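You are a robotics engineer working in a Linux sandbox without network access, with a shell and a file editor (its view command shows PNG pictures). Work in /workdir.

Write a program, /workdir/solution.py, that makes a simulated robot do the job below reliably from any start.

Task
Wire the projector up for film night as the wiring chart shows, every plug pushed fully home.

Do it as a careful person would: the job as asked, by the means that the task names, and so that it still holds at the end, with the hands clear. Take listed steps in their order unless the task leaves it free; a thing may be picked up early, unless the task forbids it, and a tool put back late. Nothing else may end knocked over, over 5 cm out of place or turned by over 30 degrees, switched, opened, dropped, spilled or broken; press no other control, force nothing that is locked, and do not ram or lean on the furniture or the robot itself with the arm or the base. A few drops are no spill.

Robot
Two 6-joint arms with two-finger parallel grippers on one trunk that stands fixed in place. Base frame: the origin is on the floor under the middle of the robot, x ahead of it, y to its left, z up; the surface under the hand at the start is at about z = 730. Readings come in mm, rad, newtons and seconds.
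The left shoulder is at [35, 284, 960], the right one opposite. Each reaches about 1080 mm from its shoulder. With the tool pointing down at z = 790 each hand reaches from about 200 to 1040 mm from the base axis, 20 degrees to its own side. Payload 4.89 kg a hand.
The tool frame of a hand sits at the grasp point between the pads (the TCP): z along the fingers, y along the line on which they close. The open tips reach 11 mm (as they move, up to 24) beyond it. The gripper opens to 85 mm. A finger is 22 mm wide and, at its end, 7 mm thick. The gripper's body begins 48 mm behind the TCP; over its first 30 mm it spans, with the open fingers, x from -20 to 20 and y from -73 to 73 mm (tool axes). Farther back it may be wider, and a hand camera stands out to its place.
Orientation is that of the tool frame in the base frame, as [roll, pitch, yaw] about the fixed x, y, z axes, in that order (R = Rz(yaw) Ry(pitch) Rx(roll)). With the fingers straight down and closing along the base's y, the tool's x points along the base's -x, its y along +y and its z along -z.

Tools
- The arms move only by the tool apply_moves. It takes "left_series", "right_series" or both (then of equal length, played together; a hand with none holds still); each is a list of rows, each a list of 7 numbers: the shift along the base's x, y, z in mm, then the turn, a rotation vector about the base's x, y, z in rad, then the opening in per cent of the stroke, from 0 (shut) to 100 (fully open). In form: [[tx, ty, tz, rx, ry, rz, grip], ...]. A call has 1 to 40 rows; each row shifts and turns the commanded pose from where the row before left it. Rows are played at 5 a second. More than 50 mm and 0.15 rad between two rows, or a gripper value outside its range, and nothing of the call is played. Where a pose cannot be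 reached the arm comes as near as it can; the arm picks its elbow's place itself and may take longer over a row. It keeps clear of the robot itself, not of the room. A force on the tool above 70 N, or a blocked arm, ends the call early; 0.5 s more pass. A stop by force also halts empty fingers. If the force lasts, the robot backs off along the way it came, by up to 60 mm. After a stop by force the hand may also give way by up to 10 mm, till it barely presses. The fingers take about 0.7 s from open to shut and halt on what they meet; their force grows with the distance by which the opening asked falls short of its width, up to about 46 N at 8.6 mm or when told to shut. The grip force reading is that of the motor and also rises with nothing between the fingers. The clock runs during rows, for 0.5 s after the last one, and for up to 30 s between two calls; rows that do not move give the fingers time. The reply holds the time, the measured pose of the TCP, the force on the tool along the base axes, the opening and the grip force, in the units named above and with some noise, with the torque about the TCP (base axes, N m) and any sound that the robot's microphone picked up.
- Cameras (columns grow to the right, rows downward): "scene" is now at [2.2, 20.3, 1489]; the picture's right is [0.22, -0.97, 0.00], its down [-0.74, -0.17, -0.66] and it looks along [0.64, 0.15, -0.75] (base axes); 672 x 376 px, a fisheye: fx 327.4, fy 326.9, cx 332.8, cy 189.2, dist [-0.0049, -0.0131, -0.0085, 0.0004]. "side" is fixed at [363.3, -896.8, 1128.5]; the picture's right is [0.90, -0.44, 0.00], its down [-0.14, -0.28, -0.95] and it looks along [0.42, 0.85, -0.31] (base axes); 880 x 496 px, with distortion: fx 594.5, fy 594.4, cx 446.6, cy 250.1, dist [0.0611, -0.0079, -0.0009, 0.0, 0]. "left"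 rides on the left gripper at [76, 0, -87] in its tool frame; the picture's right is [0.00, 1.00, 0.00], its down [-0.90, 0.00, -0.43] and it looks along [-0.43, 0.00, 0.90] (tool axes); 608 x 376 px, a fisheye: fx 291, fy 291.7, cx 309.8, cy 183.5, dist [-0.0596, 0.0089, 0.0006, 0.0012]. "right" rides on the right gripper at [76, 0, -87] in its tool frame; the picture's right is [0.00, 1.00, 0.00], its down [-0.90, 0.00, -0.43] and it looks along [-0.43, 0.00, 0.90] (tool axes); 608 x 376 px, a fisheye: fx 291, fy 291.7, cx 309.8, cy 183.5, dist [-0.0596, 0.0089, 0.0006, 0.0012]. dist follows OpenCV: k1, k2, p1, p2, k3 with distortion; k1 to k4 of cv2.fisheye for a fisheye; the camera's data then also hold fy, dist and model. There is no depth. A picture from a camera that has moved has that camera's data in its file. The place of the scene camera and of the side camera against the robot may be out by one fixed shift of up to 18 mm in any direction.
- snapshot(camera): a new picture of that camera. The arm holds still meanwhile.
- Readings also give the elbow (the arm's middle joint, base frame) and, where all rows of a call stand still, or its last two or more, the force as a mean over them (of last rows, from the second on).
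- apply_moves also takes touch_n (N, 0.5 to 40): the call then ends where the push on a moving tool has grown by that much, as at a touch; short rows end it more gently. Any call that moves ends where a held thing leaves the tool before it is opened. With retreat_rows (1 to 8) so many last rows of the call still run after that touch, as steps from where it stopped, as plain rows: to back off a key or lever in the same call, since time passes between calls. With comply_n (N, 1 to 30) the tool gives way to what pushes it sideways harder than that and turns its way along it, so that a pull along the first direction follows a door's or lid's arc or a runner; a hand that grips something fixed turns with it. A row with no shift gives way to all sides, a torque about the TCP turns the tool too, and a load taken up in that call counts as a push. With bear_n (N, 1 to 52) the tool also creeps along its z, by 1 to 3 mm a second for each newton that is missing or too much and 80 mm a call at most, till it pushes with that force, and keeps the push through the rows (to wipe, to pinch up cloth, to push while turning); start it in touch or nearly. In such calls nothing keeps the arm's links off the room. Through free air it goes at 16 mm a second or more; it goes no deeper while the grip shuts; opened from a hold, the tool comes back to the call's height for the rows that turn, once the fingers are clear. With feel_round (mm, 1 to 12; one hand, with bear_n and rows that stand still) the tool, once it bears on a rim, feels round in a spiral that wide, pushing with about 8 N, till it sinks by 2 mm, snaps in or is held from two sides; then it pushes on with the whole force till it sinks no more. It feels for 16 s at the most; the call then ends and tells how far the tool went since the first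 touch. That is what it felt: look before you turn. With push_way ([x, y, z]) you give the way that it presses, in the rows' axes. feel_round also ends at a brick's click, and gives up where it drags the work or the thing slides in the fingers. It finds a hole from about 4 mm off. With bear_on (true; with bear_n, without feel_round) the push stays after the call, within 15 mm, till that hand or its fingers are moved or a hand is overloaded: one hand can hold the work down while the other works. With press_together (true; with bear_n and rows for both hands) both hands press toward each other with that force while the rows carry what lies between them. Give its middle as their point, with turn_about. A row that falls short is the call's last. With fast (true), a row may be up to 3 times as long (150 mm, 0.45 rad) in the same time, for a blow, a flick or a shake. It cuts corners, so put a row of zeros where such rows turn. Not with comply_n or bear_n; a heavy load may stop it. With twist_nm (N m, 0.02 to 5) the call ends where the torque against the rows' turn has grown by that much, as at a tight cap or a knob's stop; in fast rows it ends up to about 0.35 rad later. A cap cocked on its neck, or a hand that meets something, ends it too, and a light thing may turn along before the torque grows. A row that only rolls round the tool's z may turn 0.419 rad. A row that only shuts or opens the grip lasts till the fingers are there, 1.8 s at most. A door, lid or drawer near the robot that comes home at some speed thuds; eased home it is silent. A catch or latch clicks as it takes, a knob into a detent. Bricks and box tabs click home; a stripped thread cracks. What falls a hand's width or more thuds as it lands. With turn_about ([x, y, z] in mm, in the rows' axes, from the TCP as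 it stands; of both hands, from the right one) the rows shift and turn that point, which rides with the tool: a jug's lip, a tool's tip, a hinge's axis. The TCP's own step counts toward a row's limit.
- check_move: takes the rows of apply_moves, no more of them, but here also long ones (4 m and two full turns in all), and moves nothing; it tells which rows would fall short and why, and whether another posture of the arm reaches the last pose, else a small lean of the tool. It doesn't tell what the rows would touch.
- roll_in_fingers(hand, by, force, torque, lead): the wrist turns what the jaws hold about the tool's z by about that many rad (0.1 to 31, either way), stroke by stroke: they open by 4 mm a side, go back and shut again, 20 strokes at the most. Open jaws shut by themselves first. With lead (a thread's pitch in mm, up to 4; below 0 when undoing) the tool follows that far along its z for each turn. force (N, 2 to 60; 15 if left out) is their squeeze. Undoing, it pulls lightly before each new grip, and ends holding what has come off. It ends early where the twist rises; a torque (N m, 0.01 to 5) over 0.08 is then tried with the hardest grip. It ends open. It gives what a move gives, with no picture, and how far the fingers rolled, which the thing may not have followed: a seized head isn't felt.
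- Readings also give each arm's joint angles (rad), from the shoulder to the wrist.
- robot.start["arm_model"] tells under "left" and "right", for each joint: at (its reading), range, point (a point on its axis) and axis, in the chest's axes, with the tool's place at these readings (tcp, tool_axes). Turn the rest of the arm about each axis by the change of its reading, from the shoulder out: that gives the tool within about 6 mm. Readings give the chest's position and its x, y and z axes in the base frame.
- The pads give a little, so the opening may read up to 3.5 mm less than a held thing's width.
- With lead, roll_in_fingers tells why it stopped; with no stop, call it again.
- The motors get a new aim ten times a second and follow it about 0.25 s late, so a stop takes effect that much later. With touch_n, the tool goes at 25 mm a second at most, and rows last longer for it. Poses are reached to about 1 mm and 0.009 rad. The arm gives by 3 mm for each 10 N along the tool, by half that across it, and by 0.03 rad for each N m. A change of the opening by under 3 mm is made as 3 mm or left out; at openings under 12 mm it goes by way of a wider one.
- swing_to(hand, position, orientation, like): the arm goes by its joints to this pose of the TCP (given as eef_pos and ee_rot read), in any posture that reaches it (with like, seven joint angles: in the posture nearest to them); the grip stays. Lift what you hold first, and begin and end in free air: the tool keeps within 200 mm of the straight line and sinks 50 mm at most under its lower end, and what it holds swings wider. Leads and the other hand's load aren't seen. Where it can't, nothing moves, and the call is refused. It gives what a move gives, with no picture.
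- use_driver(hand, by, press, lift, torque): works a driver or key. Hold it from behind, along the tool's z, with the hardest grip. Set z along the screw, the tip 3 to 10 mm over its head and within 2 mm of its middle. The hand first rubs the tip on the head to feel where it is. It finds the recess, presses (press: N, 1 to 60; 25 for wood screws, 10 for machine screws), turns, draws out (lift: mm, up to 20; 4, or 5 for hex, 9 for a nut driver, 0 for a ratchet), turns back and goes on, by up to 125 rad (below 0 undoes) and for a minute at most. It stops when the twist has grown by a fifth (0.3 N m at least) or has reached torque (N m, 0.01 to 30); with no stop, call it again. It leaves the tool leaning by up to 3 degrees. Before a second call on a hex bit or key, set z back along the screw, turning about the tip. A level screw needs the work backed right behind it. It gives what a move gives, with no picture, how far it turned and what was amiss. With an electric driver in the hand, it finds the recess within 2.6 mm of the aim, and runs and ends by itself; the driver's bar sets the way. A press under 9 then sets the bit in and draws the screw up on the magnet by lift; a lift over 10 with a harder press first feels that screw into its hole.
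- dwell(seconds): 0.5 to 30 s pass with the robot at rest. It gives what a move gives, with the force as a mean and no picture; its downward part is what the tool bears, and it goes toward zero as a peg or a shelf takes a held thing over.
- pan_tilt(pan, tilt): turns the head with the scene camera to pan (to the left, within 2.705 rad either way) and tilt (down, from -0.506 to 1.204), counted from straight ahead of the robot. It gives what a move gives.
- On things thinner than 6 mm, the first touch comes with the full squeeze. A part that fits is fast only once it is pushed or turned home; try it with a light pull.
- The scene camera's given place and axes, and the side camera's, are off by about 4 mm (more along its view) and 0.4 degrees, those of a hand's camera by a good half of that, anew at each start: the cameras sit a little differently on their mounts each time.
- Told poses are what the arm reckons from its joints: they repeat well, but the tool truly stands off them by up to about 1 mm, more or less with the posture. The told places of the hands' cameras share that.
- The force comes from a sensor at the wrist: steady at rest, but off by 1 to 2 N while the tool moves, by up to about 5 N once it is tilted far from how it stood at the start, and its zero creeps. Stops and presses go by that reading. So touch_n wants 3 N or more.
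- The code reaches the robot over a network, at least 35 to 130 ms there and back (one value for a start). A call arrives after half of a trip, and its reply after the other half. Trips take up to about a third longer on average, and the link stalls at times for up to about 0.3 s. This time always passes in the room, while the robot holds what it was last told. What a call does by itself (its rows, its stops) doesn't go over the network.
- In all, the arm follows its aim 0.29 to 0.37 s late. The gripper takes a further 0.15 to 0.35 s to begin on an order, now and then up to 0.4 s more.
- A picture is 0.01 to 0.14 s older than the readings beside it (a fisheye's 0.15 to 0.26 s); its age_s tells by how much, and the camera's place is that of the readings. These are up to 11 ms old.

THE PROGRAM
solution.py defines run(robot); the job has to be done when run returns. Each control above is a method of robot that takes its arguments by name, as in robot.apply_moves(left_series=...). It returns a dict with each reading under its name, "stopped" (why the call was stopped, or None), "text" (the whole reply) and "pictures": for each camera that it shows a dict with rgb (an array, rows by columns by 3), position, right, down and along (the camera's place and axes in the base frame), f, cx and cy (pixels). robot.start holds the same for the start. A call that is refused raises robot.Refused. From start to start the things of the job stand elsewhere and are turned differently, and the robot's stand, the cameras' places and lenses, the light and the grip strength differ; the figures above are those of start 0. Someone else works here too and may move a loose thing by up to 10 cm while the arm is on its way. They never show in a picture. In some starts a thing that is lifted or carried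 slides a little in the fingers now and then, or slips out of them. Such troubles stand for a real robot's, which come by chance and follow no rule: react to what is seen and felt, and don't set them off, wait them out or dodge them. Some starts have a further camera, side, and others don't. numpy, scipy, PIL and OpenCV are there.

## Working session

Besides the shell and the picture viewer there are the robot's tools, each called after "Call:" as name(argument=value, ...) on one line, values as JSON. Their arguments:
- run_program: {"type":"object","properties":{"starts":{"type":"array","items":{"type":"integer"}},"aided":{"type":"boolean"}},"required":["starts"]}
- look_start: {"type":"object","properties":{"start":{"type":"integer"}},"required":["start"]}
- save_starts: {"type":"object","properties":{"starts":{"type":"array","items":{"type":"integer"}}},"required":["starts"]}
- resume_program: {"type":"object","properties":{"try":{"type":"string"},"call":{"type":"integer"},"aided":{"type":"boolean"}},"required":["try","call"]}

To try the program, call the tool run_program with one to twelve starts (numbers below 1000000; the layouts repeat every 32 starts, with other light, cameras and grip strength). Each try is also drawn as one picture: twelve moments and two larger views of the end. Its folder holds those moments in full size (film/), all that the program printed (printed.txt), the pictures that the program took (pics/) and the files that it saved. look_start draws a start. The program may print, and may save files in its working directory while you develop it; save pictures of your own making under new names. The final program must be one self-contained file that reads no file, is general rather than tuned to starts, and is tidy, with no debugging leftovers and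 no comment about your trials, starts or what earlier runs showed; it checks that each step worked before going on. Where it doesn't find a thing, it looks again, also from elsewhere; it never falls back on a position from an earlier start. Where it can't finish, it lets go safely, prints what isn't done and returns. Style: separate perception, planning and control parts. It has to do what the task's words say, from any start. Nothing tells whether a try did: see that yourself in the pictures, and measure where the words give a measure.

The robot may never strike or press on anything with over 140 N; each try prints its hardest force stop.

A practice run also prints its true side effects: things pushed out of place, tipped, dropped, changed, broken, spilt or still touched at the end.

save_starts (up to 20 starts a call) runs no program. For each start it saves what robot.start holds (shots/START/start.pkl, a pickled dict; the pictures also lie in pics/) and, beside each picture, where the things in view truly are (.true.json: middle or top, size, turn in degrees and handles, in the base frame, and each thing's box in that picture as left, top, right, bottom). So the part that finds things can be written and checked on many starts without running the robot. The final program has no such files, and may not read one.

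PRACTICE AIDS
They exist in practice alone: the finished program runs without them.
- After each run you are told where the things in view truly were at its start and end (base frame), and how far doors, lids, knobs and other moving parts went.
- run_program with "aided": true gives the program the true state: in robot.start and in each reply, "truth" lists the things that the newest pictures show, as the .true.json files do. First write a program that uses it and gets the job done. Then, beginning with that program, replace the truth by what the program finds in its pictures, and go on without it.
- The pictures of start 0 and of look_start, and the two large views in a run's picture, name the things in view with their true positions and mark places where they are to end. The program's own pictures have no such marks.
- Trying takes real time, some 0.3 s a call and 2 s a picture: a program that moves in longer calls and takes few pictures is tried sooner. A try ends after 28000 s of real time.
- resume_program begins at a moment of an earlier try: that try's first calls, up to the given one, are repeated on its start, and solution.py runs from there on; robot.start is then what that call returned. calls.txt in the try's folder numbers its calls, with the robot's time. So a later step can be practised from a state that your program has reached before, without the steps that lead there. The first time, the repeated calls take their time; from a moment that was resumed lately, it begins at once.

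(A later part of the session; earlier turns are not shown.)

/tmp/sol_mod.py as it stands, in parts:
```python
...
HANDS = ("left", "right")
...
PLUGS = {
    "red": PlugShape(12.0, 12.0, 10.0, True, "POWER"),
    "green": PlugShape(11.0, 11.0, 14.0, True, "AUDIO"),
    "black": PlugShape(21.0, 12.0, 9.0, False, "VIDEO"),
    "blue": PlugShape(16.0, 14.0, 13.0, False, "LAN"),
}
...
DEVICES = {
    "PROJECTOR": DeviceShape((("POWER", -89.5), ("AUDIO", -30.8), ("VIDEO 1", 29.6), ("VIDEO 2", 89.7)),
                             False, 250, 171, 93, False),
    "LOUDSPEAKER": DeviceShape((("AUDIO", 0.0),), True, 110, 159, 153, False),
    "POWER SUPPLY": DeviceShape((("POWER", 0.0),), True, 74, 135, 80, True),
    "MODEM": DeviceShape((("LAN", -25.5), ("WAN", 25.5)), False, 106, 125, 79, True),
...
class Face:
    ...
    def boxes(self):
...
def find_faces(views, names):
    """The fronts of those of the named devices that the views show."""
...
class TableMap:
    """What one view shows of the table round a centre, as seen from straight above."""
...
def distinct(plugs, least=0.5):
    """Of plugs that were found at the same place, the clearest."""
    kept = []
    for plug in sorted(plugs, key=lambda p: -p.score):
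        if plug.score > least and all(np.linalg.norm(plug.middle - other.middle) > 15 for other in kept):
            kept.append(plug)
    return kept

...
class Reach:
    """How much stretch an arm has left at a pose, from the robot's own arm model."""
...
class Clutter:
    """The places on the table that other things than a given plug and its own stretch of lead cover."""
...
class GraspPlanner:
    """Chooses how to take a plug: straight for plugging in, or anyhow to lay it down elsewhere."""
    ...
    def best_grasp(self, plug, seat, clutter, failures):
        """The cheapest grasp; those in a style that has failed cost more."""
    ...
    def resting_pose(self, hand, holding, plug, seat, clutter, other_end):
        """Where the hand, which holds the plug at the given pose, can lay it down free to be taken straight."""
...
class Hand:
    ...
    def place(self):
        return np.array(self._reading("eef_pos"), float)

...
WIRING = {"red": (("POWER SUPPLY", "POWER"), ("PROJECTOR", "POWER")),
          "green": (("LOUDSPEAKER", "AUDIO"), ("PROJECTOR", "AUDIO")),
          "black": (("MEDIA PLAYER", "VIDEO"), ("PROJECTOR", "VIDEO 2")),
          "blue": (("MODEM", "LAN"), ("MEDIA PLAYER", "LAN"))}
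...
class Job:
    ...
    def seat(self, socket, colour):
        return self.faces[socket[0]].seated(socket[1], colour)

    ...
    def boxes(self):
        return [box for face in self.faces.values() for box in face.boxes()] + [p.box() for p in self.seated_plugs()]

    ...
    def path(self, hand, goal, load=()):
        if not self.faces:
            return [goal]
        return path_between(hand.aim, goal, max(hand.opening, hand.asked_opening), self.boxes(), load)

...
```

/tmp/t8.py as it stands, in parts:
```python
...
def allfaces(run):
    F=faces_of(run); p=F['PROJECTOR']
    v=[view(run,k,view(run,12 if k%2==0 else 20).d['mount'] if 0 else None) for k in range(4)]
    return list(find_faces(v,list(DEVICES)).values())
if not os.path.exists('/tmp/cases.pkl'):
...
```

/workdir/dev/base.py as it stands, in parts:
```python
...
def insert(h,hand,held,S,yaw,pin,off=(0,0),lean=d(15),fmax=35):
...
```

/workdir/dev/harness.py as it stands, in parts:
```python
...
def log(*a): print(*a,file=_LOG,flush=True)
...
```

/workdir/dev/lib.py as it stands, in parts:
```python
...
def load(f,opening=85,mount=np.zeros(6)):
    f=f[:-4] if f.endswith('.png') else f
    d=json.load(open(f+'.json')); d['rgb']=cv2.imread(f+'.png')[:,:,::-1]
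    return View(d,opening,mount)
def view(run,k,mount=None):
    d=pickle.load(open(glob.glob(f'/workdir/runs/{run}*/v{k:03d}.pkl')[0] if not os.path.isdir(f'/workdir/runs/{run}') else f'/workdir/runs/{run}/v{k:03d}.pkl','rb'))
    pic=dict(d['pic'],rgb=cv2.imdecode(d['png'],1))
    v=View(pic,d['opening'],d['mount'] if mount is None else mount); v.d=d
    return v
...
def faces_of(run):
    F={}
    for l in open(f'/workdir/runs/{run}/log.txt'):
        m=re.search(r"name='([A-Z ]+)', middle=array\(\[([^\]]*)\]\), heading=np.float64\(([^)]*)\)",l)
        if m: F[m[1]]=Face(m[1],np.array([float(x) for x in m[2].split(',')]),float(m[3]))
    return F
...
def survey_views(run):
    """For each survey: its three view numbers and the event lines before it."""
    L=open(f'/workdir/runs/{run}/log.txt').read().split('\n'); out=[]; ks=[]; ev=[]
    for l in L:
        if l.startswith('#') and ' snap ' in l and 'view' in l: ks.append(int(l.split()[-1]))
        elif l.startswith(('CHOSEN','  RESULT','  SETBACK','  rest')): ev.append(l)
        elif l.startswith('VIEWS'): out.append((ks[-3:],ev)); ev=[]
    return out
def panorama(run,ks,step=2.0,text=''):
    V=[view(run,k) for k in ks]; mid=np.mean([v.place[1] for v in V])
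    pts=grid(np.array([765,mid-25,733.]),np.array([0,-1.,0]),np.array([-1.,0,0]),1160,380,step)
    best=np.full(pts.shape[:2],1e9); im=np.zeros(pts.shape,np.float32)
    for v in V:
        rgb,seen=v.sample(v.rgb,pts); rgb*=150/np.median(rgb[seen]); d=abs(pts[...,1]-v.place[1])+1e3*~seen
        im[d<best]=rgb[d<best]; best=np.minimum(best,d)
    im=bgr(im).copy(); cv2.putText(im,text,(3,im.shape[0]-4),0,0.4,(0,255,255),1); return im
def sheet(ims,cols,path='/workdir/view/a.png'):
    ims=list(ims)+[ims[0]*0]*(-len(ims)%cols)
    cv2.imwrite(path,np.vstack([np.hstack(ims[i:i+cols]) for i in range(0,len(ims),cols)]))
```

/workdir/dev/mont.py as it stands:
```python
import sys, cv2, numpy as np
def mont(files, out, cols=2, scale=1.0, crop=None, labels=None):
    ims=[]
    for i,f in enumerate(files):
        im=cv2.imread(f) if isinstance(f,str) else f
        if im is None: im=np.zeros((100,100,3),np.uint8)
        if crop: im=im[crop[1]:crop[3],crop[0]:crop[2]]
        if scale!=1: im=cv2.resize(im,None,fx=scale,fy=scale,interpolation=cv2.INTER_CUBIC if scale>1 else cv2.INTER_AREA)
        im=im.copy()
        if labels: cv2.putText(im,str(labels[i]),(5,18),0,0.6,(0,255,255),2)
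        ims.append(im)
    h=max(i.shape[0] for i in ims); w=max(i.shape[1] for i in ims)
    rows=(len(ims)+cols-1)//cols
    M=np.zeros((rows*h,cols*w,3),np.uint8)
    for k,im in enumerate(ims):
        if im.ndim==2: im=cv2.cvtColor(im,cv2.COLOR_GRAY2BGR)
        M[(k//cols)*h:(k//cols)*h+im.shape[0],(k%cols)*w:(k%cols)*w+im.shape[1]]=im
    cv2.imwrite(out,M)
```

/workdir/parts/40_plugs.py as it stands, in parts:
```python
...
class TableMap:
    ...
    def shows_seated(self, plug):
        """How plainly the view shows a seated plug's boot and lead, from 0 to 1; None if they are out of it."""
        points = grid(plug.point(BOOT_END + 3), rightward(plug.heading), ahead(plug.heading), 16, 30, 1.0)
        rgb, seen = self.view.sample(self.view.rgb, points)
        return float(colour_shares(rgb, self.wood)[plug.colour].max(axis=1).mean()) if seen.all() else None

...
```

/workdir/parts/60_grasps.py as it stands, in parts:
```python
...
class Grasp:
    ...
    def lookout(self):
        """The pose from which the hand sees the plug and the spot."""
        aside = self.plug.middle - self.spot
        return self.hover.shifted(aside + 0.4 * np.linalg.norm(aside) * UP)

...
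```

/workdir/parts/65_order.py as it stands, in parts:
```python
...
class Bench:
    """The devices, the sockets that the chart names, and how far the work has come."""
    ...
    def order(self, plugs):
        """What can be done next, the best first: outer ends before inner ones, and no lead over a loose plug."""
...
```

```bash
cd /workdir; sed -i 's/find_faces(v,list(DEVICES))/find_faces(v,{n:frozenset() for n in DEVICES})/' /tmp/t8.py; cat > /tmp/t13.py <<'E'
import sys,time; sys.path.insert(0,'/workdir/dev')
from lib import *
import sol_mod; sol_mod.log=lambda *a:None
for s in (2,31):
    run=f'009_start{s}'; st=pickle.load(open(f'/workdir/shots/{s}/start.pkl','rb'))
    b=Bench(); t=time.time(); b.faces=find_faces([view(run,k) for k in range(4)],{n:frozenset() for n in DEVICES}); b.sockets=WIRING
    print([(f.name[:4],f.middle,round(f.score,2)) for f in b.faces.values()],time.time()-t)
    V=[view(run,k) for k in (20,21,22)]
    maps=[TableMap(v,list(b.faces.values()),[],np.array([780.,v.place[1]]),310,1.25) for v in V]
    plugs=[p for c in PLUGS for p in distinct([p for m in maps for p in m.plugs(c)])[:2]]
    P=GraspPlanner({n:Reach(st,n) for n in HANDS},b.boxes())
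    for task in b.order(plugs)[:4]:
        cl=Clutter(maps,task.plug); t=time.time(); g=P.best_grasp(task,cl); r=P.resting_pose(task,g,cl)
        print(task.socket,task.plug.middle,g.hand,g.style,round(g.cost,2),r.place,round(time.time()-t,1),g.lookout.place)
    print(maps[0].shows_seated(b.seat(WIRING[0])))
E
python /tmp/t13.py
```

```text
[('MODE', array([ 876.5 , -277.23,  784.01]), 0.96), ('LOUD', array([865.92, 297.73, 785.22]), 0.94), ('PROJ', array([845.63, -62.5 , 784.44]), 0.93), ('MEDI', array([ 874.57, -426.88,  784.68]), 0.92), ('POWE', array([878.07, 153.03, 784.76]), 0.9)] 21.736772060394287
green lead into LOUDSPEAKER AUDIO [755.75 166.79 735.5 ] left ('shift', 0.0, 0) 2.55 [715.75 166.79 758.3 ] 0.2 [755.75 166.79 838.3 ]
blue lead into MEDIA PLAYER LAN [ 668.   -416.75  737.  ] right ('straight', 'right', np.float64(0.2617993877991494)) -0.25 [ 668.   -408.48  756.03] 0.0 [ 668.   -408.48  836.03]
black lead into MEDIA PLAYER VIDEO [ 789.25 -311.5   736.  ] right ('straight', 'right', np.float64(0.2617993877991494)) -0.25 [ 786.65 -303.5   756.03] 0.0 [ 786.65 -303.5   836.03]
red lead into POWER SUPPLY POWER [748.75 331.29 736.  ] left ('straight', 'left', np.float64(0.2617993877991494)) -0.25 [749.63 322.93 756.03] 0.0 [749.63 322.93 836.03]
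None
[('LOUD', array([844.09, 357.5 , 780.76]), 0.94), ('MODE', array([ 880.77, -227.22,  784.21]), 0.94), ('PROJ', array([868.4 ,  -9.29, 780.32]), 0.93), ('POWE', array([878.5 , 205.34, 780.69]), 0.91), ('MEDI', array([ 880.24, -377.08,  785.03]), 0.9)] 22.16673731803894
red lead into POWER SUPPLY POWER [816.75 305.59 736.  ] left ('shift', 0.0, -45) 2.46 [772.7  281.25 756.28] 0.1 [812.7  301.25 836.28]
blue lead into MEDIA PLAYER LAN [ 723.5  -272.13  737.  ] right ('straight', 'right', np.float64(0.2617993877991494)) -0.25 [ 722.64 -263.9   756.03] 0.0 [ 722.64 -263.9   836.03]
black lead into MEDIA PLAYER VIDEO [ 805.   -480.38  736.  ] right ('straight', 'right', np.float64(0.2617993877991494)) -0.25 [ 784.41 -452.    756.03] 0.0 [ 804.41 -472.    836.03]
green lead into LOUDSPEAKER AUDIO [674.   403.84 735.5 ] left ('straight', 'left', np.float64(0.2617993877991494)) -0.25 [674.85 395.78 756.03] 0.0 [674.85 395.78 836.03]
None
```

Call:
run_program(starts=[0,2,4,5,6,13,21,31], aided=true)

```text
start 0: the program ran to its end; ended at 1154 s after 618 calls; force stops 0; side effects: none; picture: runs/010_start0/film.png
truly, at the start (base frame, mm): red lead middle [774.0, 122.0, 733.0]; red plug middle [758.0, 326.0, 736.0], turned 4.0 degrees; red plug middle [786.0, -82.0, 736.0], turned -176.0 degrees; green lead middle [763.0, -32.0, 733.0]; green plug middle [721.0, 237.0, 735.0], turned 8.0 degrees; green plug middle [801.0, -301.0, 735.0], turned -172.0 degrees; black lead middle [825.0, -268.0, 733.0]; black plug middle [825.0, -23.0, 736.0], turned 0.0 degrees; black plug middle [822.0, -512.0, 736.0], turned 180.0 degrees; blue lead middle [644.0, -184.0, 733.0]; blue plug middle [645.0, 23.0, 737.0], turned -1.0 degrees; blue plug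 middle [639.0, -390.0, 737.0], turned 179.0 degrees; loudspeaker middle [916.0, 280.0, 806.0], turned -86.0 degrees
truly, at the end (base frame, mm): red lead middle [758.0, 92.0, 759.0]; red plug middle [864.0, 155.0, 782.0], turned -91.0 degrees; red plug middle [865.0, 26.0, 781.0], turned -89.0 degrees; green lead middle [724.0, 112.0, 753.0]; green plug middle [823.0, 276.0, 782.0], turned -87.0 degrees; green plug middle [868.0, -32.0, 782.0], turned -90.0 degrees; black lead middle [748.0, -278.0, 750.0]; black plug middle [865.0, -152.0, 782.0], turned -89.0 degrees; black plug middle [858.0, -397.0, 775.0], turned -90.0 degrees; blue lead middle [768.0, -349.0, 756.0]; blue plug middle [866.0, -250.0, 782.0], turned -88.0 degrees; blue plug middle [865.0, -453.0, 782.0], turned -90.0 degrees
not done: ['black lead into MEDIA PLAYER VIDEO'] 18

start 2: the program ran to its end; ended at 1229 s after 619 calls; force stops 0; side effects: none; picture: runs/010_start2/film.png
truly, at the start (base frame, mm): red lead middle [765.0, 127.0, 733.0]; red plug middle [747.0, 331.0, 736.0], turned 4.0 degrees; red plug middle [779.0, -78.0, 736.0], turned -176.0 degrees; green lead middle [719.0, -97.0, 733.0]; green plug middle [756.0, 170.0, 735.0], turned -5.0 degrees; green plug middle [709.0, -364.0, 735.0], turned -168.0 degrees; black lead middle [719.0, -78.0, 733.0]; black plug middle [648.0, 156.0, 736.0], turned 17.0 degrees; black plug middle [788.0, -311.0, 736.0], turned -164.0 degrees; blue lead middle [670.0, -211.0, 733.0]; blue plug middle [669.0, -5.0, 737.0], turned 0.0 degrees; blue plug middle [667.0, -418.0, 737.0], turned 180.0 degrees
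truly, at the end (base frame, mm): red lead middle [732.0, 68.0, 739.0]; red plug middle [858.0, 155.0, 773.0], turned -94.0 degrees; red plug middle [752.0, -107.0, 736.0], turned -157.0 degrees; green lead middle [727.0, 125.0, 749.0]; green plug middle [853.0, 300.0, 782.0], turned -90.0 degrees; green plug middle [811.0, -51.0, 742.0], turned -74.0 degrees; black lead middle [794.0, -216.0, 746.0]; black plug middle [816.0, -11.0, 741.0], turned 32.0 degrees; black plug middle [864.0, -397.0, 782.0], turned -91.0 degrees; blue lead middle [767.0, -351.0, 757.0]; blue plug middle [866.0, -249.0, 782.0], turned -89.0 degrees; blue plug middle [865.0, -453.0, 782.0], turned -91.0 degrees
not done: ['red lead into POWER SUPPLY POWER', 'red lead into PROJECTOR POWER', 'green lead into PROJECTOR AUDIO', 'black lead into PROJECTOR VIDEO 2'] 26

start 4: the program ran to its end; ended at 991 s after 577 calls; force stops 0; side effects: none; picture: runs/010_start4/film.png
truly, at the start (base frame, mm): red lead middle [761.0, 108.0, 733.0]; red plug middle [746.0, 312.0, 736.0], turned 4.0 degrees; red plug middle [772.0, -96.0, 736.0], turned -176.0 degrees; green lead middle [687.0, 35.0, 733.0]; green plug middle [677.0, 307.0, 735.0], turned 2.0 degrees; green plug middle [693.0, -237.0, 735.0], turned -178.0 degrees; black lead middle [743.0, -250.0, 733.0]; black plug middle [724.0, -6.0, 736.0], turned 4.0 degrees; black plug middle [758.0, -494.0, 736.0], turned -176.0 degrees; blue lead middle [647.0, -121.0, 733.0]; blue plug middle [623.0, 84.0, 737.0], turned 6.0 degrees; blue plug middle [667.0, -327.0, 737.0], turned -174.0 degrees
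truly, at the end (base frame, mm): red lead middle [742.0, 93.0, 761.0]; red plug middle [864.0, 155.0, 782.0], turned -90.0 degrees; red plug middle [830.0, 23.0, 781.0], turned -79.0 degrees; green lead middle [720.0, 106.0, 754.0]; green plug middle [844.0, 266.0, 782.0], turned -80.0 degrees; green plug middle [842.0, -33.0, 782.0], turned -80.0 degrees; black lead middle [744.0, -279.0, 746.0]; black plug middle [861.0, -153.0, 781.0], turned -76.0 degrees; black plug middle [859.0, -396.0, 771.0], turned -92.0 degrees; blue lead middle [767.0, -350.0, 757.0]; blue plug middle [865.0, -250.0, 782.0], turned -88.0 degrees; blue plug middle [866.0, -453.0, 782.0], turned -90.0 degrees
not done: ['black lead into MEDIA PLAYER VIDEO'] 12

start 5: the program ran to its end; ended at 1355 s after 716 calls; force stops 2, the hardest at 92 N; side effects: none; picture: runs/010_start5/film.png
truly, at the start (base frame, mm): red lead middle [799.0, 97.0, 733.0]; red plug middle [775.0, 300.0, 736.0], turned 14.0 degrees; red plug middle [810.0, -107.0, 736.0], turned -175.0 degrees; green lead middle [764.0, -55.0, 733.0]; green plug middle [866.0, 196.0, 735.0], turned -30.0 degrees; green plug middle [706.0, -319.0, 735.0], turned 173.0 degrees; black lead middle [745.0, -175.0, 734.0]; black plug middle [743.0, 70.0, 736.0], turned -3.0 degrees; black plug middle [741.0, -419.0, 736.0], turned -180.0 degrees; blue lead middle [644.0, -235.0, 733.0]; blue plug middle [660.0, -30.0, 737.0], turned -5.0 degrees; blue plug middle [624.0, -441.0, 737.0], turned 175.0 degrees; loudspeaker middle [927.0, 294.0, 806.0], turned -100.0 degrees
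truly, at the end (base frame, mm): red lead middle [678.0, 86.0, 738.0]; red plug middle [578.0, 130.0, 615.0], turned 33.0 degrees; red plug middle [865.0, 42.0, 781.0], turned -90.0 degrees; green lead middle [745.0, 143.0, 762.0]; green plug middle [863.0, 304.0, 782.0], turned 89.0 degrees; green plug middle [868.0, -17.0, 782.0], turned 89.0 degrees; black lead middle [749.0, -259.0, 746.0]; black plug middle [865.0, -138.0, 782.0], turned -86.0 degrees; black plug middle [860.0, -393.0, 769.0], turned -98.0 degrees; blue lead middle [767.0, -353.0, 758.0]; blue plug middle [865.0, -249.0, 782.0], turned -89.0 degrees; blue plug middle [866.0, -453.0, 782.0], turned -89.0 degrees
not done: ['black lead into MEDIA PLAYER VIDEO'] 22

start 6: the program ran to its end; ended at 1341 s after 692 calls; force stops 0; side effects: none; picture: runs/010_start6/film.png
truly, at the start (base frame, mm): red lead middle [777.0, 50.0, 733.0]; red plug middle [734.0, 251.0, 736.0], turned 13.0 degrees; red plug middle [816.0, -151.0, 736.0], turned -168.0 degrees; green lead middle [679.0, 17.0, 733.0]; green plug middle [665.0, 288.0, 735.0], turned 2.0 degrees; green plug middle [689.0, -255.0, 735.0], turned -178.0 degrees; black lead middle [754.0, -78.0, 734.0]; black plug middle [773.0, 165.0, 736.0], turned -4.0 degrees; black plug middle [737.0, -322.0, 736.0], turned 178.0 degrees; blue lead middle [715.0, -290.0, 733.0]; blue plug middle [725.0, -84.0, 737.0], turned -3.0 degrees; blue plug middle [701.0, -496.0, 737.0], turned 177.0 degrees
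truly, at the end (base frame, mm): red lead middle [748.0, 98.0, 755.0]; red plug middle [858.0, 156.0, 777.0], turned -94.0 degrees; red plug middle [850.0, 29.0, 782.0], turned -91.0 degrees; green lead middle [740.0, 138.0, 754.0]; green plug middle [867.0, 295.0, 782.0], turned -90.0 degrees; green plug middle [849.0, -28.0, 782.0], turned -92.0 degrees; black lead middle [739.0, -273.0, 754.0]; black plug middle [843.0, -148.0, 781.0], turned -92.0 degrees; black plug middle [863.0, -397.0, 781.0], turned -90.0 degrees; blue lead middle [766.0, -351.0, 762.0]; blue plug middle [866.0, -249.0, 782.0], turned -90.0 degrees; blue plug middle [866.0, -453.0, 782.0], turned -90.0 degrees
not done: ['red lead into POWER SUPPLY POWER'] 22

start 13: the program ran to its end; ended at 1026 s after 565 calls; force stops 0; side effects: none; picture: runs/010_start13/film.png
truly, at the start (base frame, mm): red lead middle [810.0, 228.0, 733.0]; red plug middle [809.0, 433.0, 736.0], turned 0.0 degrees; red plug middle [807.0, 23.0, 736.0], turned 180.0 degrees; green lead middle [716.0, 27.0, 733.0]; green plug middle [677.0, 291.0, 735.0], turned -157.0 degrees; green plug middle [761.0, -231.0, 735.0], turned 26.0 degrees; black lead middle [797.0, -91.0, 733.0]; black plug middle [740.0, 143.0, 736.0], turned 25.0 degrees; black plug middle [823.0, -333.0, 736.0], turned -171.0 degrees; blue lead middle [678.0, -144.0, 733.0]; blue plug middle [654.0, 61.0, 737.0], turned 6.0 degrees; blue plug middle [699.0, -350.0, 737.0], turned -174.0 degrees; loudspeaker middle [940.0, 366.0, 806.0], turned -80.0 degrees
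truly, at the end (base frame, mm): red lead middle [745.0, 163.0, 754.0]; red plug middle [864.0, 205.0, 782.0], turned -90.0 degrees; red plug middle [824.0, 87.0, 782.0], turned -88.0 degrees; green lead middle [721.0, 185.0, 753.0]; green plug middle [848.0, 349.0, 782.0], turned 100.0 degrees; green plug middle [829.0, 30.0, 782.0], turned 91.0 degrees; black lead middle [734.0, -229.0, 745.0]; black plug middle [827.0, -92.0, 770.0], turned -85.0 degrees; black plug middle [864.0, -347.0, 782.0], turned -90.0 degrees; blue lead middle [765.0, -300.0, 762.0]; blue plug middle [866.0, -199.0, 782.0], turned -89.0 degrees; blue plug middle [866.0, -402.0, 782.0], turned -92.0 degrees
not done: ['black lead into PROJECTOR VIDEO 2'] 14

start 21: the program ran to its end; ended at 1121 s after 608 calls; force stops 0; side effects: none; picture: runs/010_start21/film.png
truly, at the start (base frame, mm): red lead middle [809.0, -13.0, 733.0]; red plug middle [799.0, 192.0, 736.0], turned 2.0 degrees; red plug middle [815.0, -218.0, 736.0], turned -178.0 degrees; green lead middle [733.0, -174.0, 733.0]; green plug middle [757.0, 97.0, 735.0], turned -7.0 degrees; green plug middle [680.0, -441.0, 735.0], turned 171.0 degrees; black lead middle [704.0, -215.0, 734.0]; black plug middle [656.0, 21.0, 736.0], turned 14.0 degrees; black plug middle [775.0, -446.0, 736.0], turned -160.0 degrees; blue lead middle [731.0, -410.0, 733.0]; blue plug middle [667.0, -215.0, 737.0], turned 14.0 degrees; blue plug middle [791.0, -608.0, 737.0], turned -162.0 degrees; loudspeaker middle [934.0, 193.0, 806.0], turned -76.0 degrees
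truly, at the end (base frame, mm): red lead middle [757.0, -8.0, 758.0]; red plug middle [863.0, 55.0, 782.0], turned -91.0 degrees; red plug middle [864.0, -70.0, 781.0], turned -88.0 degrees; green lead middle [742.0, 18.0, 753.0]; green plug middle [861.0, 186.0, 782.0], turned -80.0 degrees; green plug middle [866.0, -127.0, 782.0], turned -90.0 degrees; black lead middle [751.0, -379.0, 755.0]; black plug middle [863.0, -247.0, 782.0], turned -91.0 degrees; black plug middle [864.0, -497.0, 781.0], turned -90.0 degrees; blue lead middle [768.0, -452.0, 757.0]; blue plug middle [866.0, -349.0, 782.0], turned -89.0 degrees; blue plug middle [866.0, -553.0, 782.0], turned -89.0 degrees
not done: [] 15

start 31: the program ran to its end; ended at 939 s after 531 calls; force stops 0; side effects: none; picture: runs/010_start31/film.png
truly, at the start (base frame, mm): red lead middle [824.0, 102.0, 733.0]; red plug middle [819.0, 307.0, 736.0], turned 1.0 degrees; red plug middle [825.0, -103.0, 736.0], turned -179.0 degrees; green lead middle [701.0, 136.0, 733.0]; green plug middle [676.0, 407.0, 735.0], turned 5.0 degrees; green plug middle [722.0, -135.0, 735.0], turned -175.0 degrees; black lead middle [790.0, -235.0, 733.0]; black plug middle [774.0, 9.0, 736.0], turned 3.0 degrees; black plug middle [803.0, -479.0, 736.0], turned -177.0 degrees; blue lead middle [689.0, -66.0, 733.0]; blue plug middle [651.0, 137.0, 737.0], turned 10.0 degrees; blue plug middle [723.0, -270.0, 737.0], turned -170.0 degrees
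truly, at the end (base frame, mm): red lead middle [751.0, 148.0, 760.0]; red plug middle [863.0, 205.0, 782.0], turned -91.0 degrees; red plug middle [852.0, 79.0, 782.0], turned -88.0 degrees; green lead middle [744.0, 190.0, 757.0]; green plug middle [866.0, 358.0, 782.0], turned -89.0 degrees; green plug middle [856.0, 21.0, 782.0], turned -91.0 degrees; black lead middle [747.0, -233.0, 743.0]; black plug middle [851.0, -100.0, 770.0], turned -87.0 degrees; black plug middle [864.0, -347.0, 782.0], turned -90.0 degrees; blue lead middle [767.0, -301.0, 757.0]; blue plug middle [866.0, -200.0, 782.0], turned -88.0 degrees; blue plug middle [865.0, -403.0, 782.0], turned -91.0 degrees
not done: ['black lead into PROJECTOR VIDEO 2'] 11
```

```bash
cd /workdir; cat > dev/trace.py <<'E'
import sys,re
# trace.py pattern run...
pat=sys.argv[1]
for run in sys.argv[2:]:
    cur=None
    for l in open(f'/workdir/runs/{run}/log.txt'):
        if l.startswith('CHOSEN'): name=l[7:].split(' [')[0].replace(' lead into','')
        if l.startswith('  TRY'): cur=(cur or run[9:]+' '+name+': ')+'|'+''.join(re.findall(r'\((.*)\)',l)).replace(' ','')+' '
        elif l.startswith(('    in','    dr')) and cur:
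            n=[float(x) for x in re.findall(r'-?\d+\.?\d*(?:e-?\d+)?',l)]
            if abs(n[1])>2 or 'True' in l: cur+=f"{n[0]:.1f}:{n[1]:.0f}{'*' if 'True' in l else ''} "
        elif l.startswith('  BEHIND') and cur: cur+='BEHIND w'+l.split()[1]+' '
        elif l.startswith(('  RESULT','  SETBACK')) and cur:
            cur+=l.strip()[:45] if 'SETB' in l else 'OK'
            if re.search(pat,cur): print(cur)
            cur=None
E
python dev/trace.py 'BEHIND|SETB' 010_start{0,4,5,13,21,31} | cut -c1-520
```

```text
0 green LOUDSPEAKER AUDIO: |0,0 5.8:2 6.7:3 8.4:3 9.0:3 9.5:5 10.3:7 10.6:7 11.2:9 11.4:10 BEHIND w2.9 11.9:3 12.2:6 12.0:7 13.0:10 14.9:8 16.3:8* OK
0 black MEDIA PLAYER VIDEO: |0,0 1.4:2 2.5:5 3.1:6 3.3:7 3.5:10 BEHIND w0.0 BEHIND w0.0 SETBACK the plug is not in its socket
0 green PROJECTOR AUDIO: |0,0 2.0:2 2.4:3 3.3:5 3.7:6 5.6:5 6.2:5 6.6:6 6.9:9 7.3:10 BEHIND w6.0 8.9:2 8.9:6 8.8:8 9.1:11 9.8:14 10.3:17 10.5:18 11.7:17 14.1:16 14.7:15 16.5:15* OK
4 red POWER SUPPLY POWER: |0,0 5.7:2 6.5:4 6.8:6 7.0:6 7.7:10 BEHIND w6.5 8.9:3 9.0:7 9.3:8 10.0:11 10.2:13 10.6:16 10.8:18 11.2:20 13.7:16 14.4:16* OK
4 blue MEDIA PLAYER LAN: |0,0 5.7:2 6.8:3 7.3:4 8.4:5 8.4:7 9.5:6 9.5:9 9.6:13 10.0:15 10.6:18 10.8:20 12.5:21 12.6:22 12.8:25 BEHIND w3.2 14.4:5 14.6:6 15.4:9 16.0:12 16.2:13 16.9:16 17.1:17 17.6:20 18.0:23 18.6:25 21.4:20* OK
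4 black MEDIA PLAYER VIDEO: |0,0 1.7:2 2.0:3 2.8:5 3.1:6 3.6:8 3.7:9 BEHIND w0.0 BEHIND w0.0 SETBACK the plug is not in its socket
4 black MEDIA PLAYER VIDEO: |0,0 -7.4:4 -6.7:6 -6.3:7 -6.0:9 BEHIND w0.0 BEHIND w0.0 SETBACK the plug is not in its socket
5 black MEDIA PLAYER VIDEO: |0,0 1.3:3 1.9:5 2.2:6 2.7:7 2.8:9 BEHIND w0.0 BEHIND w0.0 SETBACK the plug is not in its socket
5 red PROJECTOR POWER: |0,0 1.8:2 1.9:4 2.8:3 3.7:5 3.9:7 4.8:9 BEHIND w6.0 5.8:3 5.7:6 5.7:9 6.2:11 7.0:13 7.0:14 8.7:14 10.1:14 11.4:14 13.1:14 13.3:14 15.4:14 16.5:14 19.3:10 19.9:11 21.3:11 22.5:11 23.4:12 24.7:10 26.2:11 27.0:11 28.1:12 30.1:9 30.6:11 32.9:9 33.2:12 34.3:12 34.6:16 34.6:19 35.9:16* OK
5 green PROJECTOR AUDIO: |0,0 3.2:3 4.1:3 4.5:4 5.2:6 5.7:7 8.1:5 8.5:5 8.8:7 9.2:9 9.3:10 BEHIND w6.5 10.6:3 10.7:5 10.7:7 11.1:12 11.5:14 11.8:16 12.3:17 12.7:20 16.4:15* OK
13 red POWER SUPPLY POWER: |0,0 5.7:3 6.3:3 6.7:5 6.8:6 7.2:8 8.3:10 BEHIND w5.9 9.5:3 9.6:6 9.5:9 9.8:10 10.2:13 10.8:17 11.1:19 13.8:14 14.8:15* OK
13 blue MEDIA PLAYER LAN: |0,0 5.4:2 6.5:4 7.9:3 7.8:4 8.9:4 9.1:6 9.8:8 9.8:10 BEHIND w5.9 10.2:6 10.3:10 11.7:9 11.6:12 11.7:15 14.8:9* OK
13 black PROJECTOR VIDEO 2: |0,0 2.7:2 3.3:5 3.6:6 4.5:8 4.5:10 BEHIND w0.0 BEHIND w0.0 SETBACK the plug is not in its socket
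21 blue MEDIA PLAYER LAN: |0,0 7.0:3 7.2:4 8.1:5 8.6:5 10.5:5 10.5:5 11.4:8 11.9:10 BEHIND w6.3 12.0:3 12.0:7 12.0:9 12.3:12 14.5:8 14.5:12 17.1:10* OK
21 green LOUDSPEAKER AUDIO: |0,0 5.5:3 6.4:5 6.8:7 6.9:7 9.2:5 9.7:7 9.7:10 BEHIND w5.7 10.4:3 10.6:6 11.0:7 11.4:10 12.1:12 12.3:14 13.8:14 14.5:12 15.7:14 17.1:14 20.0:9 21.3:9 22.1:10 23.3:10 24.0:11 25.4:10 26.9:10 28.1:9 28.3:14 28.4:17 29.5:18 29.8:19 30.3:22 30.8:26 31.2:26 31.5:28 31.7:31 32.3:34 32.9:36 33.3:36 34.2:39 35.9:40 37.6:40 42.2:32* OK
21 blue MODEM LAN: |0,0 4.5:2 4.8:3 5.7:4 6.3:5 7.8:4 8.6:4 9.1:6 9.4:8 9.6:10 BEHIND w6.3 11.2:3 11.2:6 11.0:8 11.3:9 12.7:11 12.8:15 15.9:9* OK
31 blue MEDIA PLAYER LAN: |0,0 6.3:3 6.8:4 7.9:4 9.3:4 9.4:4 9.8:7 10.4:8 11.0:9 BEHIND w6.1 11.4:4 11.4:9 11.6:11 13.6:9 15.1:9* OK
31 green LOUDSPEAKER AUDIO: |0,0 5.2:4 5.2:4 6.4:5 7.6:5 7.9:5 8.5:7 9.0:9 BEHIND w2.7 10.1:3 10.0:6 10.4:9 11.0:11 11.2:13 13.0:12 14.1:13 15.9:11 16.0:13 19.4:8 19.4:10 21.0:9 22.1:9 23.4:9 24.9:10 26.5:9 27.4:9 28.9:9 29.0:11 30.4:11 32.2:9 33.5:9 34.2:9 35.8:9 36.9:9 36.9:11 38.8:11 40.2:9 42.0:9 43.1:9 44.7:9 44.7:10 46.5:9 47.0:11 47.2:13 48.4:14 49.4:14* OK
31 black PROJECTOR VIDEO 2: |0,0 1.6:3 2.4:6 3.2:9 BEHIND w0.0 BEHIND w0.0 SETBACK the plug is not in its socket
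```

```bash
cd /workdir; cat > dev/ev.sh <<'E'
#!/bin/bash
# compact event list of a run
grep -E 'CHOSEN|SETBACK|RESULT|  rest|gripped|SNAG|HOOKED|FOUND|pop|thud|above 70|too high|blocked' /workdir/runs/$1/log.txt | sed -E 's/np.float(64|32)//g; s/array//g; s/0\.2617993877991494/15/g; s/0\.4363323129985824/25/g; s/[(),]//g; s/ lead into//; s/(gripped [0-9.]+).*/\1/; s/RESULT.*/OK/; s/FOUND.*/FOUND/; s/straight (left|right)//; s/([0-9])\.[0-9]+ /\1 /g; s/\.[0-9]*( *)\]/]/g; s/ +/ /g' | tr -d "'" | cut -c1-${2:-130} | tr '\n' ' ' | sed -E 's/CHOSEN/\n/g; s/ +/ /g'; echo
E
chmod +x dev/ev.sh; dev/ev.sh 010_start5; grep -n 'stopped' runs/010_start5/log.txt | grep -v 'as was asked' | cut -c1-260
```

```text
FOUND 
 red POWER SUPPLY POWER [775 300] left shift 0 -45 gripped 11.5 rest [731 275 756] 59 
 black MEDIA PLAYER VIDEO [ 741 -420] right straight right 15 gripped 20.8 SETBACK the plug is not in its socket 
 red POWER SUPPLY POWER [730 295] left straight left 15 gripped 12.0 OK 
 blue MEDIA PLAYER LAN [ 624 -439] right straight right 15 gripped 16.0 OK 
 green LOUDSPEAKER AUDIO [ 738 -141] right shift 0 0 SETBACK the plug is not where it was seen 
 green LOUDSPEAKER AUDIO [ 737 -146] right shift 0 180 SETBACK the plug is not where it was seen 
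 green LOUDSPEAKER AUDIO [ 738 -142] left straight left 15 SETBACK the plug is not where it was seen 
 green LOUDSPEAKER AUDIO [854 176] left shift 109 -25 SETBACK the plug is not where it was seen 
 green LOUDSPEAKER AUDIO [ 738 -142] left straight left 25 gripped 3.2 rest [ 734 -121 756 ] -102 
 red PROJECTOR POWER [ 815 -109] right shift 0 25 gripped 12.0 rest [810. -92 756] 15 
 green LOUDSPEAKER AUDIO [ 714. -179] right shift 0 25 SETBACK the plug is not where it was seen 
 red PROJECTOR POWER [818 -98] left straight left 15 gripped 12.0 OK 
 green LOUDSPEAKER AUDIO [857 200] left shift 55 0 gripped 2.5 rest [697 193 756] -7 SNAG [740 186 793] [ 3. -1 -0] SETBACK the lead is caught SNAG [743. 185 806] [ 6 -2 -2] SETBACK2 the lead is caught HOOKED [737. 186 815] [ 1 -1 -0] #386 t731 l n10 [727 234 859] h-0 l19 F [-0 -1 -1] w 85 [heard: pop stops so far: 1 the hardest at 92 N stopped in row 5 left hand #386 t731 r n10 [589 -535 985] h0 l3 F [0 -0 -0] w 85 [heard: pop stops so far: 1 the hardest at 92 N stopped in row 5 left hand: FOUND 
 black MEDIA PLAYER VIDEO [730 -30] right shift 0 0 SETBACK the plug is not where it was seen 
 green LOUDSPEAKER AUDIO [819 227] left shift 0 -45 gripped 10.8 OK FOUND 
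 green PROJECTOR AUDIO [ 713 -128] right straight right 15 gripped 12.0 rest [753 -90 758 ] -98 SETBACK the plug has slipped 
 blue MODEM LAN [ 680. -161] right shift 0 0 gripped 16.0 rest [ 739 -196 758 ] 88 
 blue MODEM LAN [ 736 -198] right straight right 15 gripped 16.0 OK 
 black PROJECTOR VIDEO 2 [722. 7] right shift 163 0 CLEAR gripped 21.2 rest [764. -73 758 ] 76 
 green PROJECTOR AUDIO [ 728 -162] right straight right 15 gripped 10.8 OK 
 black PROJECTOR VIDEO 2 [764 -69] right straight right 15 gripped 20.8 OK SETBACK no loose plug is in sight and in reach 
702:#386 t731.1 l n10 [727.2, 234.4, 859.7] h-0.4 l19.7 F [-0.6, -1.1, -1.2] w 85.2  ['heard: pop', 'stops so far: 1, the hardest at 92 N', 'stopped in row 5 (left hand): the force on the tool passed its limit at 92 N (the readings are from after the ']
703:#386 t731.1 r n10 [589.4, -535.3, 985.1] h0.1 l3.5 F [0.4, -0.8, -0.3] w 85.2  ['heard: pop', 'stops so far: 1, the hardest at 92 N', 'stopped in row 5 (left hand): the force on the tool passed its limit at 92 N (the readings are from after the ']
907:#495 t936.3 r n3 [712.9, -130.0, 760.2] h-97.8 l-0.6 F [0.4, 0.3, 0.4] w 12.0  ['stops so far: 2, the hardest at 92 N', 'stopped in row 1 (right hand): the force on the tool passed its limit at 82 N (the readings are from after the']
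```

```bash
cd /workdir; cat > dev/pano.py <<'E'
import sys; sys.path.insert(0,'/workdir/dev')
from lib import *
# pano.py run[:i,j,k] ...
ims=[]
for a in sys.argv[1:]:
    run,_,sel=a.partition(':'); S=survey_views(run)
    for i in ([int(x) for x in sel.split(',')] if sel else range(len(S))):
        nxt=S[i+1][1] if 0<=i<len(S)-1 else []
        ims.append(panorama(run,S[i][0],2.0,f"{run[4:]} #{i} next: "+(re.sub(r"lead into |[()']|np.float64",'',nxt[0][7:])[:70] if nxt else '')))
sheet(ims,2)
E
python dev/pano.py 010_start5:0,4,9,12,13,15,16,17,19,21; sed -n '690,703p;900,907p' runs/010_start5/log.txt | cut -c1-190
```

```text
#379 t723.2 l n27 [740.5, 186.1, 793.6] h-7.1 l29.8 F [3.0, -1.8, -0.9] w 2.8 {'touch_n': 8.0} ['stopped in row 19 (left hand): the force on the tool changed by as much as was asked; the com
  SNAG [740.5 186.1 793.6] [ 3.  -1.8 -0.9]
#380 snap left view 98
  SETBACK the lead is caught
#381 t725.0 l n7 [743.0, 185.6, 806.3] h-7.0 l29.5 F [6.6, -2.8, -2.5] w 2.8 {'touch_n': 8.0} ['stopped in row 6 (left hand): the force on the tool changed by as much as was asked; the comma
  SNAG [743.  185.6 806.3] [ 6.6 -2.8 -2.5]
#382 snap left view 99
  SETBACK2 the lead is caught
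#383 t728.1 l n3 [743.9, 185.8, 804.7] h-7.0 l29.6 F [0.6, -0.9, 0.1] w 14.8  
#384 t729.6 l n16 [737.0, 186.6, 815.7] h-7.0 l29.6 F [1.9, -1.4, -0.5] w 14.8 {'touch_n': 6} ['stopped in row 4 (left hand): the force on the tool changed by as much as was asked; the comma
  HOOKED [737.  186.6 815.7] [ 1.9 -1.4 -0.5]
#385 snap left view 100
#386 t731.1 l n10 [727.2, 234.4, 859.7] h-0.4 l19.7 F [-0.6, -1.1, -1.2] w 85.2  ['heard: pop', 'stops so far: 1, the hardest at 92 N', 'stopped in row 5 (left hand): the force on the tool p
#386 t731.1 r n10 [589.4, -535.3, 985.1] h0.1 l3.5 F [0.4, -0.8, -0.3] w 85.2  ['heard: pop', 'stops so far: 1, the hardest at 92 N', 'stopped in row 5 (left hand): the force on the tool pas
  grasp right ('shift', 0.0, 0) 2.25 4.3
#491 t926.8 l n6 [540.1, 600.4, 1001.0] h0.0 l0.2 F [0.8, -0.6, -0.4] w 85.2  ['stops so far: 1, the hardest at 92 N']
#491 t926.8 r n6 [713.2, -129.7, 838.4] h-97.7 l-0.5 F [1.0, -0.6, -0.1] w 21.2  ['stops so far: 1, the hardest at 92 N']
#492 t930.7 r n16 [713.5, -129.9, 772.4] h-97.7 l-0.5 F [0.6, -0.3, 0.1] w 21.2 {'touch_n': 5} ['stops so far: 1, the hardest at 92 N']
#493 t933.5 r n10 [712.8, -129.8, 758.8] h-97.7 l-0.5 F [-0.2, -0.8, 0.0] w 21.2 {'touch_n': 4} ['stops so far: 1, the hardest at 92 N']
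  touched 0.5 [-0.2 -0.8  0. ]
#494 t934.9 r n3 [712.8, -129.8, 758.8] h-97.7 l-0.5 F [0.3, -0.8, 0.2] w 21.2  ['stops so far: 1, the hardest at 92 N']
#495 t936.3 r n3 [712.9, -130.0, 760.2] h-97.8 l-0.6 F [0.4, 0.3, 0.4] w 12.0  ['stops so far: 2, the hardest at 92 N', 'stopped in row 1 (right hand): the force on the tool passed its limit
```

View /workdir/view/a.png

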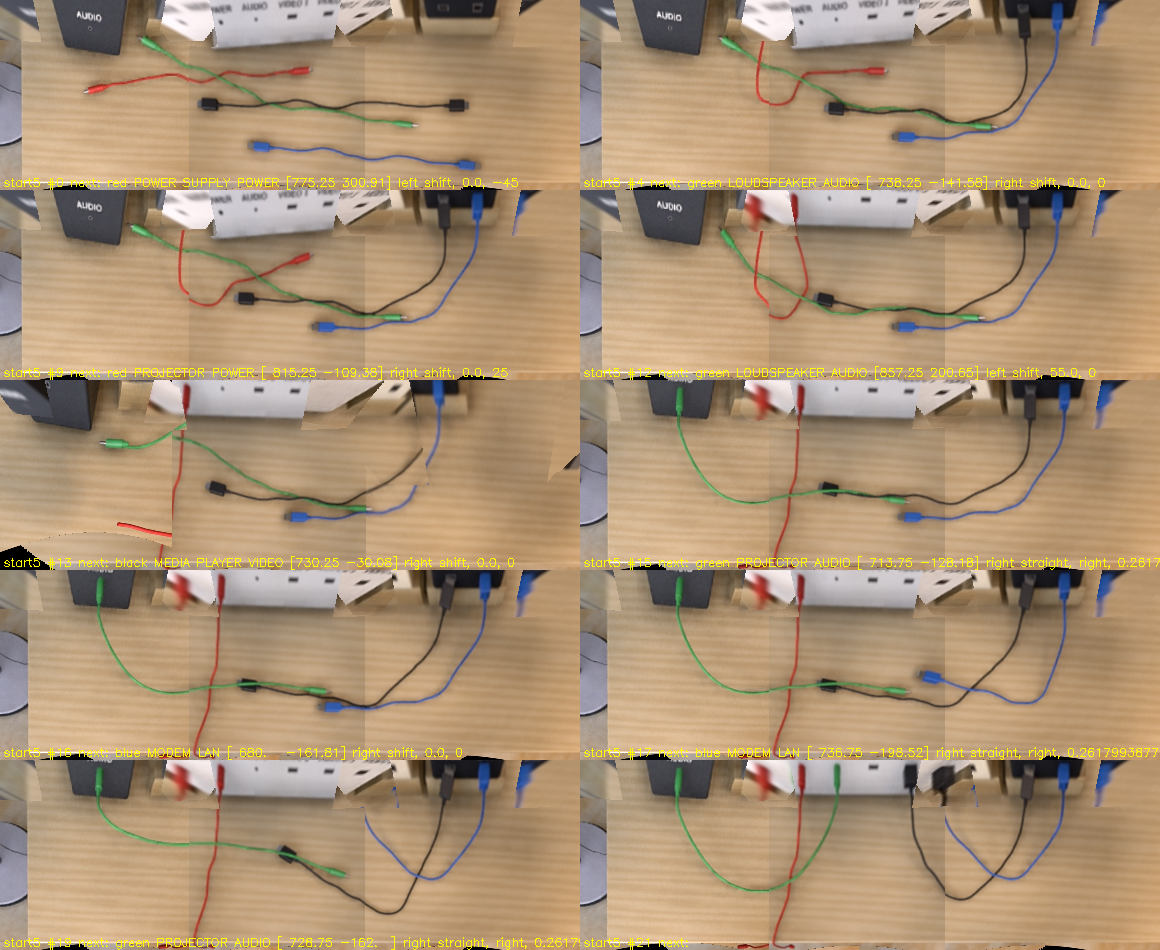

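```bash
cd /workdir; for s in 2 6 0; do echo "== $s"; dev/ev.sh 010_start$s 100 | sed 's/SETBACK the plug is not where it was seen/LOST/; s/gripped /w/' ; done
```

```text
== 2
FOUND 
 green LOUDSPEAKER AUDIO [756 166] left shift 0 0 w10.5 rest [717 167 758 ] 86 
 blue MEDIA PLAYER LAN [ 668. -416] right straight right 15 w15.9 OK 
 black MEDIA PLAYER VIDEO [ 789 -311] right straight right 15 w20.7 OK 
 green LOUDSPEAKER AUDIO [718 169] left straight left 15 w10.8 OK 
 red POWER SUPPLY POWER [749 330] left straight left 15 w12.0 SETBACK the socket is not where it was seen 
 red POWER SUPPLY POWER [748 333] left straight left 25 w12.0 SETBACK the plug is not in its socket 
 red POWER SUPPLY POWER [738. 176] left shift 0 180 LOST 
 blue MODEM LAN [ 683 -163] right shift 0 0 SETBACK something is in the fingers way 
 blue MODEM LAN [ 683 -162] right shift 0 180 SETBACK something is in the fingers way 
 blue MODEM LAN [ 683 -163] right straight right 15 SETBACK something is in the fingers way 
 blue MODEM LAN [ 683 -162] right straight right 25 SETBACK something is in the fingers way 
 blue MODEM LAN [ 683 -163] right straight right 15 SETBACK something is in the fingers way 
 black PROJECTOR VIDEO 2 [686. -13] left shift 0 0 CLEAR w20.7 rest [ 750 -154 758 ] 96 
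 green PROJECTOR AUDIO [ 719 -160] right shift 0 0 w0.0 SETBACK the fingers closed on nothing HOOKED [ 719 -160 776] [ 0 -0 0] 
 green PROJECTOR AUDIO [ 718 -159] right shift 0 180 SETBACK something is in the fingers way 
 green PROJECTOR AUDIO [ 720 -159] right straight right 15 w9.9 #449 t896 r n18 [767 -5 852] h3 l37 F [0 0 0] w 0 {touch_n: 8.0} [heard: thud stopped in row 2 right SETBACK the plug has slipped 
 red POWER SUPPLY POWER [703 89] left shift 0 0 LOST 
 red POWER SUPPLY POWER [703. 90] right straight right 25 LOST 
 red POWER SUPPLY POWER [703. 90] left straight left 15 LOST 
 red POWER SUPPLY POWER [703. 90] left straight left 25 LOST 
 red POWER SUPPLY POWER [703 89] right straight right 25 LOST 
 red POWER SUPPLY POWER [703. 90] left shift 37 0 LOST 
 red POWER SUPPLY POWER [703. 90] left straight left 15 LOST 
 red PROJECTOR POWER [773 -70] right shift 0 0 w11.7 rest [ 753 -111 758 ] -68 
 blue MODEM LAN [ 671 -183] right straight right 25 w15.9 OK 
 red POWER SUPPLY POWER [853. 164] left straight left 25 w12.0 SETBACK the plug is not in its socket 
== 6
FOUND 
 black MEDIA PLAYER VIDEO [ 737. -320] right straight right 15 w20.9 rest [ 757 -322 758 ] -92 
 red POWER SUPPLY POWER [733 250] left straight left 15 w12.1 SETBACK the plug is not in its socket 
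 blue MEDIA PLAYER LAN [ 702. -495] right straight right 15 w16.0 OK 
 red POWER SUPPLY POWER [770. 157] left shift 0 0 LOST 
 green LOUDSPEAKER AUDIO [664 286] left straight left 15 w10.8 SETBACK the socket is not where it was seen 
 black MEDIA PLAYER VIDEO [ 757 -321] right straight right 15 w21.2 OK 
 green LOUDSPEAKER AUDIO [666 294] left straight left 25 w10.8 OK 
 blue MODEM LAN [ 724 -153] right shift 0 0 SETBACK something is in the fingers way 
 blue MODEM LAN [ 721 -157] right shift 0 180 w16.0 rest [ 781 -219 758 ] -106 
 blue MODEM LAN [ 782 -211 ] right straight right 15 w16.0 OK 
 black PROJECTOR VIDEO 2 [775 5] right shift 0 -25 CLEAR w20.9 rest [635 -75 758 ] 72 
 green PROJECTOR AUDIO [ 701 -143 ] right straight right 15 w10.8 OK 
 red PROJECTOR POWER [ 820 -168] right shift 0 45 w12.1 rest [ 754 -126 756] -21 
 red POWER SUPPLY POWER [848 150] left straight left 25 w12.1 SETBACK the plug is not in its socket 
 red PROJECTOR POWER [ 753 -137] right shift 0 0 CLEAR w12.1 rest [733 -97. 754] -72 
 red POWER SUPPLY POWER [696. 115] left straight left 25 LOST 
 red POWER SUPPLY POWER [696. 115] left shift 0 180 LOST 
 red POWER SUPPLY POWER [695 115] left straight left 25 LOST 
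 black PROJECTOR VIDEO 2 [635 -76] right straight right 15 w20.9 OK 
 red PROJECTOR POWER [734 -99] left straight left 15 w12.1 OK 
 red POWER SUPPLY POWER [689. 80] right straight right 25 LOST SETBACK no loose plug is in sight and in reach 
== 0
FOUND 
 black MEDIA PLAYER VIDEO [ 824 -513] right shift 0 180 SETBACK something is in the fingers way 
 red POWER SUPPLY POWER [757. 326] left shift 0 0 w12.0 rest [736 324 754] 66 
 black MEDIA PLAYER VIDEO [ 825. -512] right shift 0 45 w20.8 rest [ 782 -491 754] -90 
 green LOUDSPEAKER AUDIO [720 232 ] left shift 0 0 w10.4 rest [760 193. 758] 100 
 green LOUDSPEAKER AUDIO [761 197] left straight left 15 w10.9 OK 
 blue MEDIA PLAYER LAN [ 640. -388] right straight right 15 w16.1 OK 
 red POWER SUPPLY POWER [736. 327] left straight left 15 w12.0 OK 
 black MEDIA PLAYER VIDEO [ 783. -495] right shift 0 25 w21.3 rest [ 777 -493 756] -9 
 black MEDIA PLAYER VIDEO [ 785 -497] right straight right 15 w20.8 SETBACK the plug is not in its socket 
 red PROJECTOR POWER [784 -71] right shift 0 0 w11.7 rest [804 48 758 ] -54 
 red PROJECTOR POWER [803. 48] left straight left 15 w11.7 OK 
 green PROJECTOR AUDIO [ 782 -175] right shift 0 0 w9.9 rest [ 760 -154 758 ] -80 SETBACK the plug has slipped 
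 green PROJECTOR AUDIO [ 781. -170] right straight right 15 w0.0 SETBACK the fingers closed on nothing HOOKED [ 778 -170 776] [ 0 -0 -0] 
 blue MODEM LAN [ 667 -154] right straight right 15 w16.1 OK 
 green PROJECTOR AUDIO [ 781. -169] right shift 0 -25 w10.9 OK 
 black PROJECTOR VIDEO 2 [817 -59] right shift 0 -25 w21.3 rest [794 -83 756] 25 
 black PROJECTOR VIDEO 2 [801 -81] right straight right 15 w20.8 OK SETBACK no loose plug is in sight and in reach 
```

```bash
cd /workdir; python dev/trace.py 'SETB' 010_start{2,6} | cut -c1-420; python dev/pano.py 010_start2:0,4,8,12,16,20 010_start6:0,6,12,21
```

```text
2 red POWER SUPPLY POWER: |0,0 2.0:3 2.6:5 3.0:7 3.6:8 3.8:10 BEHIND w0.0 BEHIND w0.0 SETBACK the plug is not in its socket
2 red POWER SUPPLY POWER: |0,0 -0.0:3 0.6:5 0.8:7 1.5:8 1.7:9 BEHIND w0.0 BEHIND w0.0 SETBACK the plug is not in its socket
6 red POWER SUPPLY POWER: |0,0 3.0:2 3.7:5 4.0:6 4.6:9 4.8:10 BEHIND w0.0 BEHIND w0.0 SETBACK the plug is not in its socket
6 red POWER SUPPLY POWER: |0,0 -6.1:2 -5.4:5 -5.1:7 -4.7:9 BEHIND w0.0 BEHIND w0.0 SETBACK the plug is not in its socket
```

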